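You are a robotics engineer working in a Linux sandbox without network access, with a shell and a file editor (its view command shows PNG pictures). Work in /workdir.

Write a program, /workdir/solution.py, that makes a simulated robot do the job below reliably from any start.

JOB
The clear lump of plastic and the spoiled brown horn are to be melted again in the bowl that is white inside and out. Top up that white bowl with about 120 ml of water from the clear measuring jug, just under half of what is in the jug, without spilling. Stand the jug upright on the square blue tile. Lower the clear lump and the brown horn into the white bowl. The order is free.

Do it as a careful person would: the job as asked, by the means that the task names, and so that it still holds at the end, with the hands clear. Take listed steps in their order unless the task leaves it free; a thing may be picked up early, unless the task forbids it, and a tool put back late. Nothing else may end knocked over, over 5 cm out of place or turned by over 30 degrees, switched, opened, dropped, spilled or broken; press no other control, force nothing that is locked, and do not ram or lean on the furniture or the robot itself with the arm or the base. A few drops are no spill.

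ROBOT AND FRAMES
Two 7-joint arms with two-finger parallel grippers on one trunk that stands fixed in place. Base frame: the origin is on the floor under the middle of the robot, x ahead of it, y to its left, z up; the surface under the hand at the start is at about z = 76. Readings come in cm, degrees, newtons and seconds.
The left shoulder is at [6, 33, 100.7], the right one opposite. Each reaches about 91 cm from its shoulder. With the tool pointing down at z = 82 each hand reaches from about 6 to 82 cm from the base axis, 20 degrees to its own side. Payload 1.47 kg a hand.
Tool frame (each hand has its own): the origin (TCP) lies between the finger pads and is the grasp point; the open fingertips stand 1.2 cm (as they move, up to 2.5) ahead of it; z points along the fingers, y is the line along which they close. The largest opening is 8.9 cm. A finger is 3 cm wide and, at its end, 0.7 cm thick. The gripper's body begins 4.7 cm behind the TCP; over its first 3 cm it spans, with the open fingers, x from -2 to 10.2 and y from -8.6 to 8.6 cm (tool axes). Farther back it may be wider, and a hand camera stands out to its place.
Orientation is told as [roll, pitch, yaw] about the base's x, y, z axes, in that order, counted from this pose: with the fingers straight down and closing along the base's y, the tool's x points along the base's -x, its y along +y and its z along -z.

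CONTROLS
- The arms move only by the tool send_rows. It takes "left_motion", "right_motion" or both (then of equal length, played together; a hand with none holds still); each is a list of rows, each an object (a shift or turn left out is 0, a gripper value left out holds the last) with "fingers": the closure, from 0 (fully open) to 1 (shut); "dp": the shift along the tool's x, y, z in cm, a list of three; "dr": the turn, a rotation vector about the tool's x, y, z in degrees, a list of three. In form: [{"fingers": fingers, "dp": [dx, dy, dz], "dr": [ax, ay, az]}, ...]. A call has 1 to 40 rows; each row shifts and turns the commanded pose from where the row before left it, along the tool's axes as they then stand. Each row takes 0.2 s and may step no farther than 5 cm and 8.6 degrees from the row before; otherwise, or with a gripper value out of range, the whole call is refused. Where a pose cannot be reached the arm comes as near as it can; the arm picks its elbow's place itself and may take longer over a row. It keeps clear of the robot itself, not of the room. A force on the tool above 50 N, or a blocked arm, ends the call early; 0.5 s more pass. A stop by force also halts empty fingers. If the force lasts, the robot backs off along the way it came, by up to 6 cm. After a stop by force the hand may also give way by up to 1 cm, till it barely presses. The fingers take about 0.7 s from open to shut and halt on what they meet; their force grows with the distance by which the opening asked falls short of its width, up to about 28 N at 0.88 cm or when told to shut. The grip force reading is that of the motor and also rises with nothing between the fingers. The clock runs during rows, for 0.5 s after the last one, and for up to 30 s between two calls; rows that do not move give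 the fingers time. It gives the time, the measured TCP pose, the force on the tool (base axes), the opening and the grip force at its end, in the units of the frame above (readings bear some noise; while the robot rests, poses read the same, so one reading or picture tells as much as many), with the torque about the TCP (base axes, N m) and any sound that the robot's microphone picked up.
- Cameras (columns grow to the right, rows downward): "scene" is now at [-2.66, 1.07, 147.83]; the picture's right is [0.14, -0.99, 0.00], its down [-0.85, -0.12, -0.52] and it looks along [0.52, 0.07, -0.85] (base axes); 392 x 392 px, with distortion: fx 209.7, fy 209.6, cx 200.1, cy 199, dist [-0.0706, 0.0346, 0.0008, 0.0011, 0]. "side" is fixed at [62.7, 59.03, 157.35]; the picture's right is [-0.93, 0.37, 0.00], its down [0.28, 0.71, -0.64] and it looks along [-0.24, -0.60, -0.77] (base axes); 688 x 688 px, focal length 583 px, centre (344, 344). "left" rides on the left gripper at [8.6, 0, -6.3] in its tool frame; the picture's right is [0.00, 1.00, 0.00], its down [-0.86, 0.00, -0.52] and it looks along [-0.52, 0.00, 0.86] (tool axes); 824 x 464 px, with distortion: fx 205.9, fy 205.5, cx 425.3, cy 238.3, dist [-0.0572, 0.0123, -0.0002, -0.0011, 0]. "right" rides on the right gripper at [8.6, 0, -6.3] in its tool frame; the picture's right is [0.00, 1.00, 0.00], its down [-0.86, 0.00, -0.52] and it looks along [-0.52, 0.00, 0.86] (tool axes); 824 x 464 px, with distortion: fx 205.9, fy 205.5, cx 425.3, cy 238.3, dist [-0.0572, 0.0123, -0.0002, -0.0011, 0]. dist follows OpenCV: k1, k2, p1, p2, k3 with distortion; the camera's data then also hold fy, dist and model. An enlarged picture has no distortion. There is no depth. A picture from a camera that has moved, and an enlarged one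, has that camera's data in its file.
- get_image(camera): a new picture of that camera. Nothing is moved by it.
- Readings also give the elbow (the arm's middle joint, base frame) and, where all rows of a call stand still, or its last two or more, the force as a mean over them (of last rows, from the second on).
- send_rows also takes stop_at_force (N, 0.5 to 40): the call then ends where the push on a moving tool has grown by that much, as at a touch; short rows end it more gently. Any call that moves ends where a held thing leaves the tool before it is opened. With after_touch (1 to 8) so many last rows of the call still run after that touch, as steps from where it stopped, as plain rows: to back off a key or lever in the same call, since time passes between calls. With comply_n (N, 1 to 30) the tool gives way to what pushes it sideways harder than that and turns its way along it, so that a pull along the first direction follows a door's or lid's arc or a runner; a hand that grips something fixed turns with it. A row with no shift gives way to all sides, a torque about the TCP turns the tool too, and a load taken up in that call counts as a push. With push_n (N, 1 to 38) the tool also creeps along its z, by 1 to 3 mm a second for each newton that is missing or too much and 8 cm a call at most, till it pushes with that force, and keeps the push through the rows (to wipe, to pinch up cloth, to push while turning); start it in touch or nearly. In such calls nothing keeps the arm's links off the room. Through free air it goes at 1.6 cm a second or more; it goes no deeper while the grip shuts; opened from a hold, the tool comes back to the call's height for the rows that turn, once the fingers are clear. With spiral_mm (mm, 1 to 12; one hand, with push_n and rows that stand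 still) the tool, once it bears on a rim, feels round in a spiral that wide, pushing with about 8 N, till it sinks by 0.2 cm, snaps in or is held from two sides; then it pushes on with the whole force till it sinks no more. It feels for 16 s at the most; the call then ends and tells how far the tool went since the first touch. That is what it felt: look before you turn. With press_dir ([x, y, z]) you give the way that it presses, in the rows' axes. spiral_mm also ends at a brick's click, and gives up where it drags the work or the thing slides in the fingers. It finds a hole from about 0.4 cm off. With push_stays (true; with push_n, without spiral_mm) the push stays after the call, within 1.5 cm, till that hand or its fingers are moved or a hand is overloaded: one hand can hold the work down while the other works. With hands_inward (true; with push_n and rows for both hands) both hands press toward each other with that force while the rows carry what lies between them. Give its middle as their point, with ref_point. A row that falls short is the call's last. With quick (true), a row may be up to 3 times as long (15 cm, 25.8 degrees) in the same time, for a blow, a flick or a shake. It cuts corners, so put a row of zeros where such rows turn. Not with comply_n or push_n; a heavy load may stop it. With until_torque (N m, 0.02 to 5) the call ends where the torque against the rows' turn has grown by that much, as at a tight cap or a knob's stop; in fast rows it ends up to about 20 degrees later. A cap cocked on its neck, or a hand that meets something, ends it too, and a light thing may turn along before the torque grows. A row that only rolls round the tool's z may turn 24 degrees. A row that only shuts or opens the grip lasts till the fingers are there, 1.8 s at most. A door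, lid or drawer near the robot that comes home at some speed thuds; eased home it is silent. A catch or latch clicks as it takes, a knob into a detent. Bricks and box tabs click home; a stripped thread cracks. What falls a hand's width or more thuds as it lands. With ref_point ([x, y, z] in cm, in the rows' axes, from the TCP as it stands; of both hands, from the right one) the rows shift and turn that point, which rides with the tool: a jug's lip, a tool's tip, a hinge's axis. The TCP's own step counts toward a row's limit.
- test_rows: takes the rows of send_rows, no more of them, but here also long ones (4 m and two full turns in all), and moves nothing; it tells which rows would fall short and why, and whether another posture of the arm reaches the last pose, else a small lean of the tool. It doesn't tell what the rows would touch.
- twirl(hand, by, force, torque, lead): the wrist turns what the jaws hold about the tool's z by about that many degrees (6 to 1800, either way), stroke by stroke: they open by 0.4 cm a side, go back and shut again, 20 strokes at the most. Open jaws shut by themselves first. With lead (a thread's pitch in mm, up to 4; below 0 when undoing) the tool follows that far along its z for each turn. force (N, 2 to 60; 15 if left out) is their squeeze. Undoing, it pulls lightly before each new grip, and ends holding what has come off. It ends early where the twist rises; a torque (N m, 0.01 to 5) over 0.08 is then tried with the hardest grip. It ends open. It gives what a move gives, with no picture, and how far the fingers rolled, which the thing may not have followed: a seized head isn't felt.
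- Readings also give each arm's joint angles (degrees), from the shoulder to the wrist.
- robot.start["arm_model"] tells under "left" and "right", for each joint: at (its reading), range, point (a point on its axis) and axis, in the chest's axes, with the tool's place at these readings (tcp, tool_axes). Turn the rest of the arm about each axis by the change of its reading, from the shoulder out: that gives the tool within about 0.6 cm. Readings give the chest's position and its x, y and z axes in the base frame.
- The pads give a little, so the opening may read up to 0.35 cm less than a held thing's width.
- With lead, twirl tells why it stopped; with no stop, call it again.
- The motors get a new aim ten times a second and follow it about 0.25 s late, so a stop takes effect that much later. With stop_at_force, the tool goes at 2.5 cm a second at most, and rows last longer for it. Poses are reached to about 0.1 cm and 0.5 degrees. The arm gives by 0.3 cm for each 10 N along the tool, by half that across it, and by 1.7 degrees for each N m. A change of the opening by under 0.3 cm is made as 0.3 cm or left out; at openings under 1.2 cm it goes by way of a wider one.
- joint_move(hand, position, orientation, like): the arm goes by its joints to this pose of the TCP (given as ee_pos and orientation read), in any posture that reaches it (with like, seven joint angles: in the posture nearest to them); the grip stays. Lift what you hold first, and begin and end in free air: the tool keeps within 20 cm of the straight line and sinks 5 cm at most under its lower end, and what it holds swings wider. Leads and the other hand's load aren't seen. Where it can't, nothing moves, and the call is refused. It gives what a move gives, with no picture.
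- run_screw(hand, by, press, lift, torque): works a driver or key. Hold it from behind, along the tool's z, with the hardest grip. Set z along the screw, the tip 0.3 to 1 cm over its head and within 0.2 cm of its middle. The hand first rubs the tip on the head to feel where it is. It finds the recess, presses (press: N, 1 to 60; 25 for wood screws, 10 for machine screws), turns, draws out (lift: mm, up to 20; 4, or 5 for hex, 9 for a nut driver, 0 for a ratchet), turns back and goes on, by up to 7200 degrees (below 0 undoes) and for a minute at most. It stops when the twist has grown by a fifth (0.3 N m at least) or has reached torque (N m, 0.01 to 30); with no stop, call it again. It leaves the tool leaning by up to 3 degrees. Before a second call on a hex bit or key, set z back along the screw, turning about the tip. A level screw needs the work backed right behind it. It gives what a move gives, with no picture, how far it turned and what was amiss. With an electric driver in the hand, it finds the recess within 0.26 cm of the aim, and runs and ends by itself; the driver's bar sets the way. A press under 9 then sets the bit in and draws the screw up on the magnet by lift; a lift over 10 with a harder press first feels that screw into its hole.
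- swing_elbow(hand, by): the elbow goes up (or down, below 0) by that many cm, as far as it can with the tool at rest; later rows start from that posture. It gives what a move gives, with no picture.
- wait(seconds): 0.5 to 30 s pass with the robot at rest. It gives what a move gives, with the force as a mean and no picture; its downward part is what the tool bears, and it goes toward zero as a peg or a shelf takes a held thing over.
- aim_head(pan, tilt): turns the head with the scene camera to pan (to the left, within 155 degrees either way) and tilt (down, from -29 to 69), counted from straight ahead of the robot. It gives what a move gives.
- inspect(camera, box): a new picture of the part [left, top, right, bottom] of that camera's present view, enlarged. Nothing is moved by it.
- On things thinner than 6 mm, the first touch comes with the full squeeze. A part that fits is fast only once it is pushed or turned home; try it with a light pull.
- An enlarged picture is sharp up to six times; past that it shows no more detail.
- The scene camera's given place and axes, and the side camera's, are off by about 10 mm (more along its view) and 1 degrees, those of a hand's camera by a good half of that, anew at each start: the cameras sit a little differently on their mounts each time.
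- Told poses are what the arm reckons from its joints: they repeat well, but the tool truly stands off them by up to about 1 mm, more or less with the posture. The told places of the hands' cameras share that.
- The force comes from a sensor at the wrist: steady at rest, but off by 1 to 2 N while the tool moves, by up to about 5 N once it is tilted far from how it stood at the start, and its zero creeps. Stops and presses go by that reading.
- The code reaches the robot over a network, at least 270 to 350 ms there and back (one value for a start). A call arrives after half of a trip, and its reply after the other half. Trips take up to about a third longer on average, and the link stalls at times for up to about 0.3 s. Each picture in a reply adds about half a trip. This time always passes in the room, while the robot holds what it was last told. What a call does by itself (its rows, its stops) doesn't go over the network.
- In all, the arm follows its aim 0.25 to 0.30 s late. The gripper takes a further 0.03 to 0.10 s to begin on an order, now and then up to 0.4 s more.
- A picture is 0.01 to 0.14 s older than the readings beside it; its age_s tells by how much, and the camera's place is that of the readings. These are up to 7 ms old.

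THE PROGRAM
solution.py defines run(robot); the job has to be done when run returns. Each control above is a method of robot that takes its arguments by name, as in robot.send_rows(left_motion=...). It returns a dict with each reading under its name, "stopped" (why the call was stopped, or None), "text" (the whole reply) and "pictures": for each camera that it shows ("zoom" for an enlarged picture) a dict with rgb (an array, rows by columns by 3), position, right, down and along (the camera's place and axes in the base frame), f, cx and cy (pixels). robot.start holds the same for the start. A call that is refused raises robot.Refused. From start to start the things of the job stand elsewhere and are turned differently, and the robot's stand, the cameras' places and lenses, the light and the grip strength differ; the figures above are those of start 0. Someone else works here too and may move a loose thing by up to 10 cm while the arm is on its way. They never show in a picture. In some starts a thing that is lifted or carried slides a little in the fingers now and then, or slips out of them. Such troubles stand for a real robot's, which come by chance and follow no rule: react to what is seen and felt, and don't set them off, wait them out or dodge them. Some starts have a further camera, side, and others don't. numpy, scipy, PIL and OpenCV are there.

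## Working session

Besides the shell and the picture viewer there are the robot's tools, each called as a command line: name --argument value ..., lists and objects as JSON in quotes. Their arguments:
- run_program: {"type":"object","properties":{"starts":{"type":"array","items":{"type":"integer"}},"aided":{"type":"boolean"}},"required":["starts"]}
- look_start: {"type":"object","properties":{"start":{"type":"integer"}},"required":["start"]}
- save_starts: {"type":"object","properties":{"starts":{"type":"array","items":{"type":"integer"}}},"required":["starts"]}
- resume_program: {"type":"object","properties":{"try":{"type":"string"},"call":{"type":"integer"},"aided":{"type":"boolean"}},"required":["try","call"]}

Start 0 reads:
t: 0.0
left_ee_pos: [34.06, 19.39, 113.1]
left_orientation: [0.0, 0.0, 0.0]
left_force: [0.0, 0.0, 0.0]
left_wrist_torque: [0.0, 0.0, 0.0]
left_gripper_width: 8.88
left_gripper_force: 0.1
left_joint angles: [68.0, -36.1, -27.0, 117.4, -15.7, 95.4, -135.9]
left_elbow: [3.2, 46.4, 127.12]
right_ee_pos: [38.52, -7.22, 111.63]
right_orientation: [-0.1, -0.2, -0.1]
right_force: [0.0, 0.0, 0.0]
right_wrist_torque: [0.0, 0.0, 0.0]
right_gripper_width: 8.88
right_gripper_force: 0.0
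right_joint angles: [37.3, -11.6, 1.1, 104.8, 0.1, 86.7, -141.5]
right_elbow: [5.31, -33.41, 130.48]
chest position: [-0.02, -0.01, 100.71]
chest axes: [[1.0, -0.0002, 0.0], [0.0002, 1.0, 0.0], [0.0, 0.0, 1.0]]
head pan, tilt: [8.1, 58.6]
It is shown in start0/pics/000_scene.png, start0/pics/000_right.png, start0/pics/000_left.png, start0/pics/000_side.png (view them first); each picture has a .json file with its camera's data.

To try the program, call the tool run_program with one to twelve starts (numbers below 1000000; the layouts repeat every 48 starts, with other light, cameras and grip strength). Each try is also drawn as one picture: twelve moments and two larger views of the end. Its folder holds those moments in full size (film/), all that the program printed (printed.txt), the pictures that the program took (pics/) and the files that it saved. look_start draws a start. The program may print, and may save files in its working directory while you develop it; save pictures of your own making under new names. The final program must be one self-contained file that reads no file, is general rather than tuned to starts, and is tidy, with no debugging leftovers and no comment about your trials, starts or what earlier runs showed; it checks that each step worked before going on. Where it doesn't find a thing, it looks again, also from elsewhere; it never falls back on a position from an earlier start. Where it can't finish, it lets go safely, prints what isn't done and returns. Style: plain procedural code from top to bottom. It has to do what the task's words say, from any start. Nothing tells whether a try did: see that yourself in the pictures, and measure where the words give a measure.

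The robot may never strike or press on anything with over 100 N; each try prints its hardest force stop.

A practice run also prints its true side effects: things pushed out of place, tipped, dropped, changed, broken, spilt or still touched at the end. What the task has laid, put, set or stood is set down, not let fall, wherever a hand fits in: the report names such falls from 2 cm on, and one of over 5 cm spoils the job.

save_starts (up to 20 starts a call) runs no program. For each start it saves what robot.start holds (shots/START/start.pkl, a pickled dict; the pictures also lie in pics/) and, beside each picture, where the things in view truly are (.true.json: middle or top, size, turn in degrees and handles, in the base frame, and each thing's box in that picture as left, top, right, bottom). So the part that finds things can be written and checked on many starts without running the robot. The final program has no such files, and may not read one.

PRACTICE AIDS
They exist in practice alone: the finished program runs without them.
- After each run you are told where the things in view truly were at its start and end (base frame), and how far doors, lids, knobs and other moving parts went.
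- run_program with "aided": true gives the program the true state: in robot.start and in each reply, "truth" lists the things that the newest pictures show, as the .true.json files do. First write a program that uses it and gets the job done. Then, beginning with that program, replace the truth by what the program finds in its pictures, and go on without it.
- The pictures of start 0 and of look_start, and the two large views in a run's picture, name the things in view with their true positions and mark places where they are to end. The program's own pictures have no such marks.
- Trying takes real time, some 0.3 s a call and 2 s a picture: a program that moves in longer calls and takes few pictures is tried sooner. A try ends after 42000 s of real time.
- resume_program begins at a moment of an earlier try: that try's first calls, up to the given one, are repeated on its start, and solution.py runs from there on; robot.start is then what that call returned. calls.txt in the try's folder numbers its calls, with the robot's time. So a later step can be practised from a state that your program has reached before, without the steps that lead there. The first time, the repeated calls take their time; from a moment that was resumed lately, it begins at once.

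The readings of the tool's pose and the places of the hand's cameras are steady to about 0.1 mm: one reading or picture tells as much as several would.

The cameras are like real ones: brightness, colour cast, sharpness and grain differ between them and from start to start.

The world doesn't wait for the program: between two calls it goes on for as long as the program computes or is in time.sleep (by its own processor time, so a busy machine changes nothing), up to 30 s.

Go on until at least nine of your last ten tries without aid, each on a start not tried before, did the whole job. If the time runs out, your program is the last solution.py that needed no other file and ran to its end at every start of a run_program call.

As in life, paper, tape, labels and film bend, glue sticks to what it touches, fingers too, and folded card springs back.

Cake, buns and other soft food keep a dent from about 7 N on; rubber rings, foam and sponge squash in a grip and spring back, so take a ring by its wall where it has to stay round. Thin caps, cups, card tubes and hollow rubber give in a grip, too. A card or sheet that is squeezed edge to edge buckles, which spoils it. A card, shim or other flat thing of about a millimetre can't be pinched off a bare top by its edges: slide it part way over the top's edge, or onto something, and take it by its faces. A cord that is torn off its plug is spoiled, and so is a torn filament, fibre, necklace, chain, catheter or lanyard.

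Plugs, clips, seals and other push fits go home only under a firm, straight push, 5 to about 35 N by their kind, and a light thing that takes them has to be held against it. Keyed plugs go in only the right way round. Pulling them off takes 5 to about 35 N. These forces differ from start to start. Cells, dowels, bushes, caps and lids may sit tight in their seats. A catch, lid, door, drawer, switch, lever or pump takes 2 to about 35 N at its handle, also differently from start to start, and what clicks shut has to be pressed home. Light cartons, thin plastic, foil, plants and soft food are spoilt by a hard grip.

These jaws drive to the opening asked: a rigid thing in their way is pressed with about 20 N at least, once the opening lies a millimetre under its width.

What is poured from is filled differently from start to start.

```bash
cd /workdir && ls -laR . | head -50 && for f in start0/pics/*.json; do echo $f; cat $f; echo; done; nproc; free -g; python3 -c "import numpy, scipy, cv2, PIL; print(numpy.__version__, scipy.__version__, cv2.__version__, PIL.__version__)"; python3 --version
```

```text
.:
total 16
drwxr-xr-x  4 agent agent 4096 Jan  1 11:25 .
drwxr-xr-x 22 root  root  4096 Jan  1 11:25 ..
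drwxr-xr-x  2 agent agent 4096 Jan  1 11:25 pics
drwxr-xr-x  3 agent agent 4096 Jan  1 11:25 start0

./pics:
total 8
drwxr-xr-x 2 agent agent 4096 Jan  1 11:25 .
drwxr-xr-x 4 agent agent 4096 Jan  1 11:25 ..

./start0:
total 12
drwxr-xr-x 3 agent agent 4096 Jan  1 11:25 .
drwxr-xr-x 4 agent agent 4096 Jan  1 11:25 ..
drwxr-xr-x 2 agent agent 4096 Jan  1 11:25 pics

./start0/pics:
total 1932
drwxr-xr-x 2 agent agent   4096 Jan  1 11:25 .
drwxr-xr-x 3 agent agent   4096 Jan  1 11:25 ..
-rw-r--r-- 1 agent agent    273 Jan  1  1970 000_left.json
-rw-r--r-- 1 agent agent 488011 Jan  1  1970 000_left.png
-rw-r--r-- 1 agent agent    273 Jan  1  1970 000_right.json
-rw-r--r-- 1 agent agent 497131 Jan  1  1970 000_right.png
-rw-r--r-- 1 agent agent    270 Jan  1  1970 000_scene.json
-rw-r--r-- 1 agent agent 215834 Jan  1  1970 000_scene.png
-rw-r--r-- 1 agent agent    195 Jan  1  1970 000_side.json
-rw-r--r-- 1 agent agent 743366 Jan  1  1970 000_side.png
start0/pics/000_left.json
{"position": [25.46, 19.34, 119.32], "right": [-0.0004, 1.0, 0.0004], "down": [0.8558, 0.0001, 0.5173], "along": [0.5173, 0.0005, -0.8558], "f": 205.9, "cx": 425.3, "cy": 238.3, "fy": 205.5, "dist": [-0.0572, 0.0123, -0.0002, -0.0011, 0], "model": "radial", "age_s": 0.079}
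start0/pics/000_right.json
{"position": [29.85, -7.18, 117.94], "right": [0.002, 1.0, -0.0013], "down": [0.8546, -0.001, 0.5194], "along": [0.5194, -0.0021, -0.8546], "f": 205.9, "cx": 425.3, "cy": 238.3, "fy": 205.5, "dist": [-0.0572, 0.0123, -0.0002, -0.0011, 0], "model": "radial", "age_s": 0.082}
start0/pics/000_scene.json
{"position": [-2.66, 1.07, 147.83], "right": [0.1406, -0.9901, 0.0], "down": [-0.8451, -0.12, -0.521], "along": [0.5158, 0.0732, -0.8536], "f": 209.7, "cx": 200.1, "cy": 199.0, "fy": 209.6, "dist": [-0.0706, 0.0346, 0.0008, 0.0011, 0], "model": "radial", "age_s": 0.083}
start0/pics/000_side.json
{"position": [62.7, 59.03, 157.35], "right": [-0.9283, 0.3718, 0.0], "down": [0.2847, 0.7108, -0.6432], "along": [-0.2391, -0.5971, -0.7657], "f": 582.8, "cx": 344.0, "cy": 344.0, "age_s": 0.076}
2
               total        used        free      shared  buff/cache   available
Mem:               3           0           3           0           0           3
Swap:              0           0           0
2.3.5 1.16.1 4.12.0 12.3.0
Python 3.13.15
```

View /workdir/start0/pics/000_scene.png

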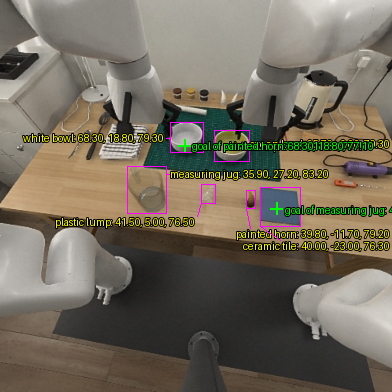

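View /workdir/start0/pics/000_right.png

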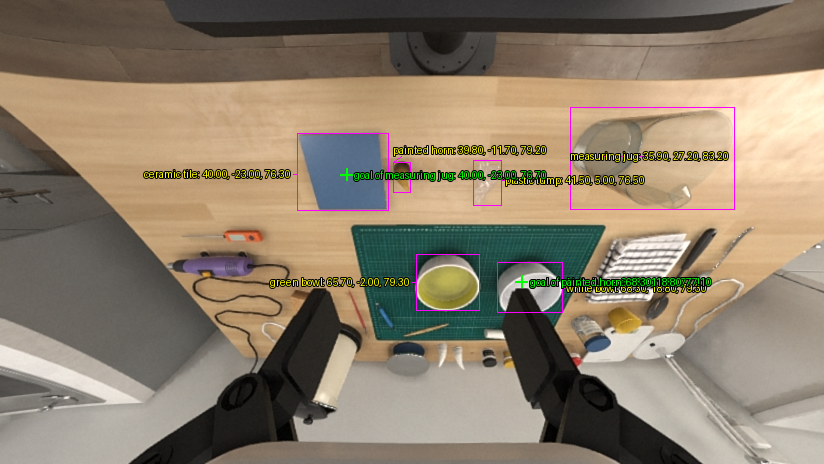

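View /workdir/start0/pics/000_left.png

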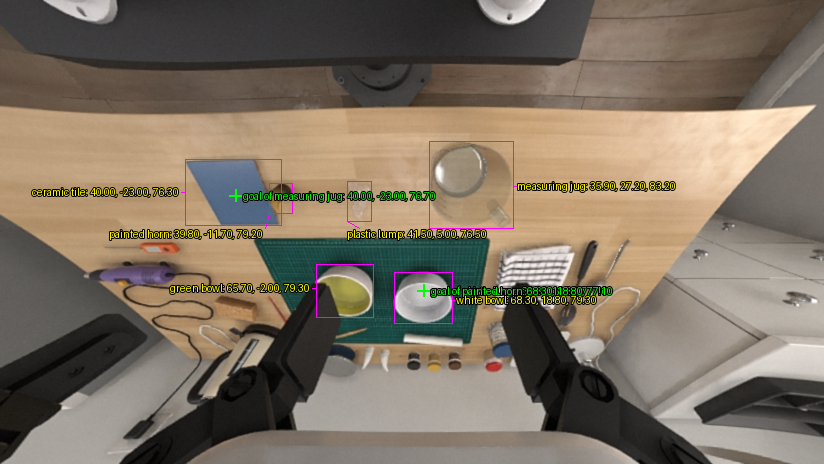

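View /workdir/start0/pics/000_side.png

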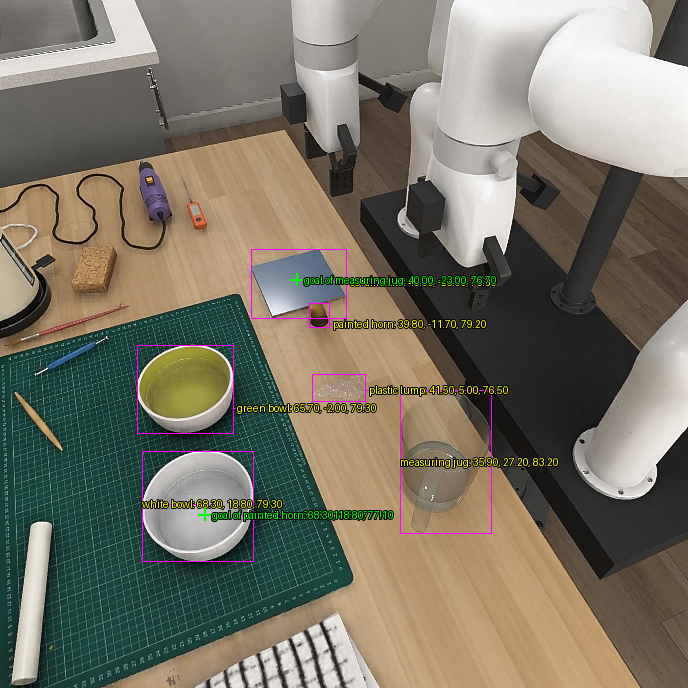

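save_starts --starts '[0,1,2,3,4,5,6,7,8,9,10,11,12,13,14,15,16,17,18,19]'

```text
shots/0: start.pkl, pics/000_scene.true.json, pics/000_right.true.json, pics/000_left.true.json, pics/000_side.true.json
shots/1: start.pkl, pics/000_scene.true.json, pics/000_right.true.json, pics/000_left.true.json, pics/000_side.true.json
shots/2: start.pkl, pics/000_scene.true.json, pics/000_right.true.json, pics/000_left.true.json, pics/000_side.true.json
shots/3: start.pkl, pics/000_scene.true.json, pics/000_right.true.json, pics/000_left.true.json, pics/000_side.true.json
shots/4: start.pkl, pics/000_scene.true.json, pics/000_right.true.json, pics/000_left.true.json, pics/000_side.true.json
shots/5: start.pkl, pics/000_scene.true.json, pics/000_right.true.json, pics/000_left.true.json, pics/000_side.true.json
shots/6: start.pkl, pics/000_scene.true.json, pics/000_right.true.json, pics/000_left.true.json, pics/000_side.true.json
shots/7: start.pkl, pics/000_scene.true.json, pics/000_right.true.json, pics/000_left.true.json, pics/000_side.true.json
shots/8: start.pkl, pics/000_scene.true.json, pics/000_right.true.json, pics/000_left.true.json, pics/000_side.true.json
shots/9: start.pkl, pics/000_scene.true.json, pics/000_right.true.json, pics/000_left.true.json, pics/000_side.true.json
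shots/10: start.pkl, pics/000_scene.true.json, pics/000_right.true.json, pics/000_left.true.json, pics/000_side.true.json
shots/11: start.pkl, pics/000_scene.true.json, pics/000_right.true.json, pics/000_left.true.json, pics/000_side.true.json
shots/12: start.pkl, pics/000_scene.true.json, pics/000_right.true.json, pics/000_left.true.json, pics/000_side.true.json
shots/13: start.pkl, pics/000_scene.true.json, pics/000_right.true.json, pics/000_left.true.json, pics/000_side.true.json
shots/14: start.pkl, pics/000_scene.true.json, pics/000_right.true.json, pics/000_left.true.json, pics/000_side.true.json
shots/15: start.pkl, pics/000_scene.true.json, pics/000_right.true.json, pics/000_left.true.json, pics/000_side.true.json
shots/16: start.pkl, pics/000_scene.true.json, pics/000_right.true.json, pics/000_left.true.json, pics/000_side.true.json
shots/17: start.pkl, pics/000_scene.true.json, pics/000_right.true.json, pics/000_left.true.json, pics/000_side.true.json
shots/18: start.pkl, pics/000_scene.true.json, pics/000_right.true.json, pics/000_left.true.json, pics/000_side.true.json
shots/19: start.pkl, pics/000_scene.true.json, pics/000_right.true.json, pics/000_left.true.json, pics/000_side.true.json
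```

```bash
cd /workdir && ls shots shots/0 shots/0/pics && cat shots/0/pics/000_scene.true.json && python3 -c "
import pickle
d=pickle.load(open('shots/0/start.pkl','rb'))
for k,v in d.items():
    if k=='pictures':
        for c,p in v.items():
            print(c,{kk:(vv.shape if kk=='rgb' else vv) for kk,vv in p.items()})
    else: print(k,':',v)
"
```

```text
shots:
0
1
10
11
12
13
14
15
16
17
18
19
2
3
4
5
6
7
8
9

shots/0:
pics
start.pkl

shots/0/pics:
000_left.json
000_left.png
000_left.true.json
000_right.json
000_right.png
000_right.true.json
000_scene.json
000_scene.png
000_scene.true.json
000_side.json
000_side.png
000_side.true.json
{"time_s": 0.0, "things": [{"name": "measuring jug", "centre": [35.9, 27.2, 83.2], "size": [17.3, 12.0, 14.5], "yaw": 47.0, "tilt": 0, "foot_top_z": [76.0, 90.5], "handles": [[41.3, 33.1, 84.0]], "box": [127, 166, 166, 213]}, {"name": "white bowl", "centre": [68.3, 18.8, 79.3], "size": [15.1, 15.1, 6.1], "yaw": -58.0, "tilt": 0, "foot_top_z": [76.3, 82.4], "box": [170, 122, 203, 152]}, {"name": "ceramic tile", "top": [40.0, -23.0, 76.7], "size": [13.2, 13.2], "yaw": -95.0}, {"name": "plastic lump", "centre": [41.5, 5.0, 76.5], "corners": [[46.4, 4.5, 76.3], [38.6, 7.4, 76.3], [37.6, 3.2, 76.4], [46.3, 3.6, 76.3]], "top_z": 77.3, "box": [201, 184, 215, 203]}, {"name": "painted horn", "centre": [39.8, -11.7, 79.2], "size": [3.9, 4.2, 6.4], "yaw": -91.0, "tilt": 0, "foot_top_z": [76.0, 82.4], "box": [246, 190, 255, 208]}, {"name": "ceramic tile", "centre": [40.0, -23.0, 76.3], "size": [15.0, 15.0, 0.7], "yaw": -90.0, "tilt": 0, "foot_top_z": [76.0, 76.7], "box": [260, 187, 300, 226]}, {"name": "green bowl", "centre": [65.7, -2.0, 79.3], "size": [15.2, 15.2, 6.1], "yaw": -90.0, "tilt": 0, "foot_top_z": [76.3, 82.4], "box": [214, 130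, 249, 161]}]}stopped : None
text : t: 0.0
left_ee_pos: [34.06, 19.39, 113.1]
left_orientation: [0.0, 0.0, 0.0]
left_force: [0.0, 0.0, 0.0]
left_wrist_torque: [0.0, 0.0, 0.0]
left_gripper_width: 8.88
left_gripper_force: 0.1
left_joint angles: [68.0, -36.1, -27.0, 117.4, -15.7, 95.4, -135.9]
left_elbow: [3.2, 46.4, 127.12]
right_ee_pos: [38.52, -7.22, 111.63]
right_orientation: [-0.1, -0.2, -0.1]
right_force: [0.0, 0.0, 0.0]
right_wrist_torque: [0.0, 0.0, 0.0]
right_gripper_width: 8.88
right_gripper_force: 0.0
right_joint angles: [37.3, -11.6, 1.1, 104.8, 0.1, 86.7, -141.5]
right_elbow: [5.31, -33.41, 130.48]
chest position: [-0.02, -0.01, 100.71]
chest axes: [[1.0, -0.0002, 0.0], [0.0002, 1.0, 0.0], [0.0, 0.0, 1.0]]
head pan, tilt: [8.1, 58.6]
t : 0.0
left_ee_pos : [34.06, 19.39, 113.1]
left_orientation : [0.0, 0.0, 0.0]
left_force : [0.0, 0.0, 0.0]
left_wrist_torque : [0.0, 0.0, 0.0]
left_gripper_width : 8.88
left_gripper_force : 0.1
left_joint angles : [68.0, -36.1, -27.0, 117.4, -15.7, 95.4, -135.9]
left_elbow : [3.2, 46.4, 127.12]
right_ee_pos : [38.52, -7.22, 111.63]
right_orientation : [-0.1, -0.2, -0.1]
right_force : [0.0, 0.0, 0.0]
right_wrist_torque : [0.0, 0.0, 0.0]
right_gripper_width : 8.88
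right_gripper_force : 0.0
right_joint angles : [37.3, -11.6, 1.1, 104.8, 0.1, 86.7, -141.5]
right_elbow : [5.31, -33.41, 130.48]
chest position : [-0.02, -0.01, 100.71]
chest axes : [[1.0, -0.0002, 0.0], [0.0002, 1.0, 0.0], [0.0, 0.0, 1.0]]
head pan, tilt : [8.1, 58.6]
scene {'position': array([ -2.66,   1.07, 147.83]), 'right': array([ 0.1406, -0.9901,  0.    ]), 'down': array([-0.8451, -0.12  , -0.521 ]), 'along': array([ 0.5158,  0.0732, -0.8536]), 'f': 209.7, 'cx': 200.1, 'cy': 199.0, 'fy': 209.6, 'dist': array([-0.0706,  0.0346,  0.0008,  0.0011,  0.    ]), 'model': 'radial', 'age_s': 0.083, 'rgb': (392, 392, 3)}
right {'position': array([ 29.85,  -7.18, 117.94]), 'right': array([ 0.002 ,  1.    , -0.0013]), 'down': array([ 0.8546, -0.001 ,  0.5194]), 'along': array([ 0.5194, -0.0021, -0.8546]), 'f': 205.9, 'cx': 425.3, 'cy': 238.3, 'fy': 205.5, 'dist': array([-0.0572,  0.0123, -0.0002, -0.0011,  0.    ]), 'model': 'radial', 'age_s': 0.082, 'rgb': (464, 824, 3)}
left {'position': array([ 25.46,  19.34, 119.32]), 'right': array([-4.e-04,  1.e+00,  4.e-04]), 'down': array([8.558e-01, 1.000e-04, 5.173e-01]), 'along': array([ 5.173e-01,  5.000e-04, -8.558e-01]), 'f': 205.9, 'cx': 425.3, 'cy': 238.3, 'fy': 205.5, 'dist': array([-0.0572,  0.0123, -0.0002, -0.0011,  0.    ]), 'model': 'radial', 'age_s': 0.079, 'rgb': (464, 824, 3)}
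side {'position': array([ 62.7 ,  59.03, 157.35]), 'right': array([-0.9283,  0.3718,  0.    ]), 'down': array([ 0.2847,  0.7108, -0.6432]), 'along': array([-0.2391, -0.5971, -0.7657]), 'f': 582.8, 'cx': 344.0, 'cy': 344.0, 'age_s': 0.076, 'rgb': (688, 688, 3)}
arm_model : {'left': {'at': [68.0, -36.13, -27.03, 117.43, -15.67, 95.42, -135.91], 'range': [[-175.0, 175.0], [-116.0, 118.0], [-175.0, 175.0], [-3.0, 181.0], [-175.0, 175.0], [-95.0, 178.0], [-175.0, 175.0]], 'point': [[6.0, 33.0, 0.0], [6.0, 33.0, 0.0], [-0.47, 49.02, 23.66], [3.15, 46.41, 26.42], [28.59, 24.67, 37.08], [28.59, 24.67, 37.08], [34.05, 19.39, 27.37]], 'axis': [[0.0, 0.0, -1.0], [0.9272, 0.3746, 0.0], [0.2209, -0.5467, -0.8077], [0.6884, 0.674, -0.268], [-0.715, 0.6928, -0.0941], [0.6958, 0.7182, 0.0009], [-0.0005, -0.0009, 1.0]], 'slides': [False, False, False, False, False, False, False], 'tcp': [34.06, 19.4, 12.39], 'tool_axes': [[-1.0, 0.0001, -0.0005], [0.0001, 1.0, 0.0009], [0.0005, 0.0009, -1.0]]}, 'right': {'at': [37.3, -11.61, 1.07, 104.79, 0.06, 86.74, -141.53], 'range': [[-175.0, 175.0], [-116.0, 118.0], [-175.0, 175.0], [-3.0, 181.0], [-175.0, 175.0], [-95.0, 178.0], [-175.0, 175.0]], 'point': [[6.0, -33.0, 0.0], [6.0, -33.0, 0.0], [1.31, -36.57, 28.7], [5.34, -33.38, 29.76], [32.49, -11.88, 35.6], [32.49, -11.88, 35.6], [38.47, -7.18, 25.91]], 'axis': [[0.0, 0.0, 1.0], [-0.6059, 0.7955, 0.0], [-0.1601, -0.122, 0.9795], [-0.6203, 0.7843, -0.0038], [0.7833, 0.6192, -0.0555], [-0.6203, 0.7844, -0.0027], [0.0028, -0.0012, -1.0]], 'slides': [False, False, False, False, False, False, False], 'tcp': [38.52, -7.2, 10.93], 'tool_axes': [[-1.0, 0.0023, -0.0028], [0.0023, 1.0, -0.0012], [0.0028, -0.0012, -1.0]]}}
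```

save_starts --starts '[20,21,22,23,24,25,26,27,28,29,30,31,32,33,34,35]'

```text
shots/20: start.pkl, pics/000_scene.true.json, pics/000_right.true.json, pics/000_left.true.json, pics/000_side.true.json
shots/21: start.pkl, pics/000_scene.true.json, pics/000_right.true.json, pics/000_left.true.json, pics/000_side.true.json
shots/22: start.pkl, pics/000_scene.true.json, pics/000_right.true.json, pics/000_left.true.json, pics/000_side.true.json
shots/23: start.pkl, pics/000_scene.true.json, pics/000_right.true.json, pics/000_left.true.json, pics/000_side.true.json
shots/24: start.pkl, pics/000_scene.true.json, pics/000_right.true.json, pics/000_left.true.json, pics/000_side.true.json
shots/25: start.pkl, pics/000_scene.true.json, pics/000_right.true.json, pics/000_left.true.json, pics/000_side.true.json
shots/26: start.pkl, pics/000_scene.true.json, pics/000_right.true.json, pics/000_left.true.json, pics/000_side.true.json
shots/27: start.pkl, pics/000_scene.true.json, pics/000_right.true.json, pics/000_left.true.json, pics/000_side.true.json
shots/28: start.pkl, pics/000_scene.true.json, pics/000_right.true.json, pics/000_left.true.json, pics/000_side.true.json
shots/29: start.pkl, pics/000_scene.true.json, pics/000_right.true.json, pics/000_left.true.json, pics/000_side.true.json
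shots/30: start.pkl, pics/000_scene.true.json, pics/000_right.true.json, pics/000_left.true.json, pics/000_side.true.json
shots/31: start.pkl, pics/000_scene.true.json, pics/000_right.true.json, pics/000_left.true.json, pics/000_side.true.json
shots/32: start.pkl, pics/000_scene.true.json, pics/000_right.true.json, pics/000_left.true.json, pics/000_side.true.json
shots/33: start.pkl, pics/000_scene.true.json, pics/000_right.true.json, pics/000_left.true.json, pics/000_side.true.json
shots/34: start.pkl, pics/000_scene.true.json, pics/000_right.true.json, pics/000_left.true.json, pics/000_side.true.json
shots/35: start.pkl, pics/000_scene.true.json, pics/000_right.true.json, pics/000_left.true.json, pics/000_side.true.json
```

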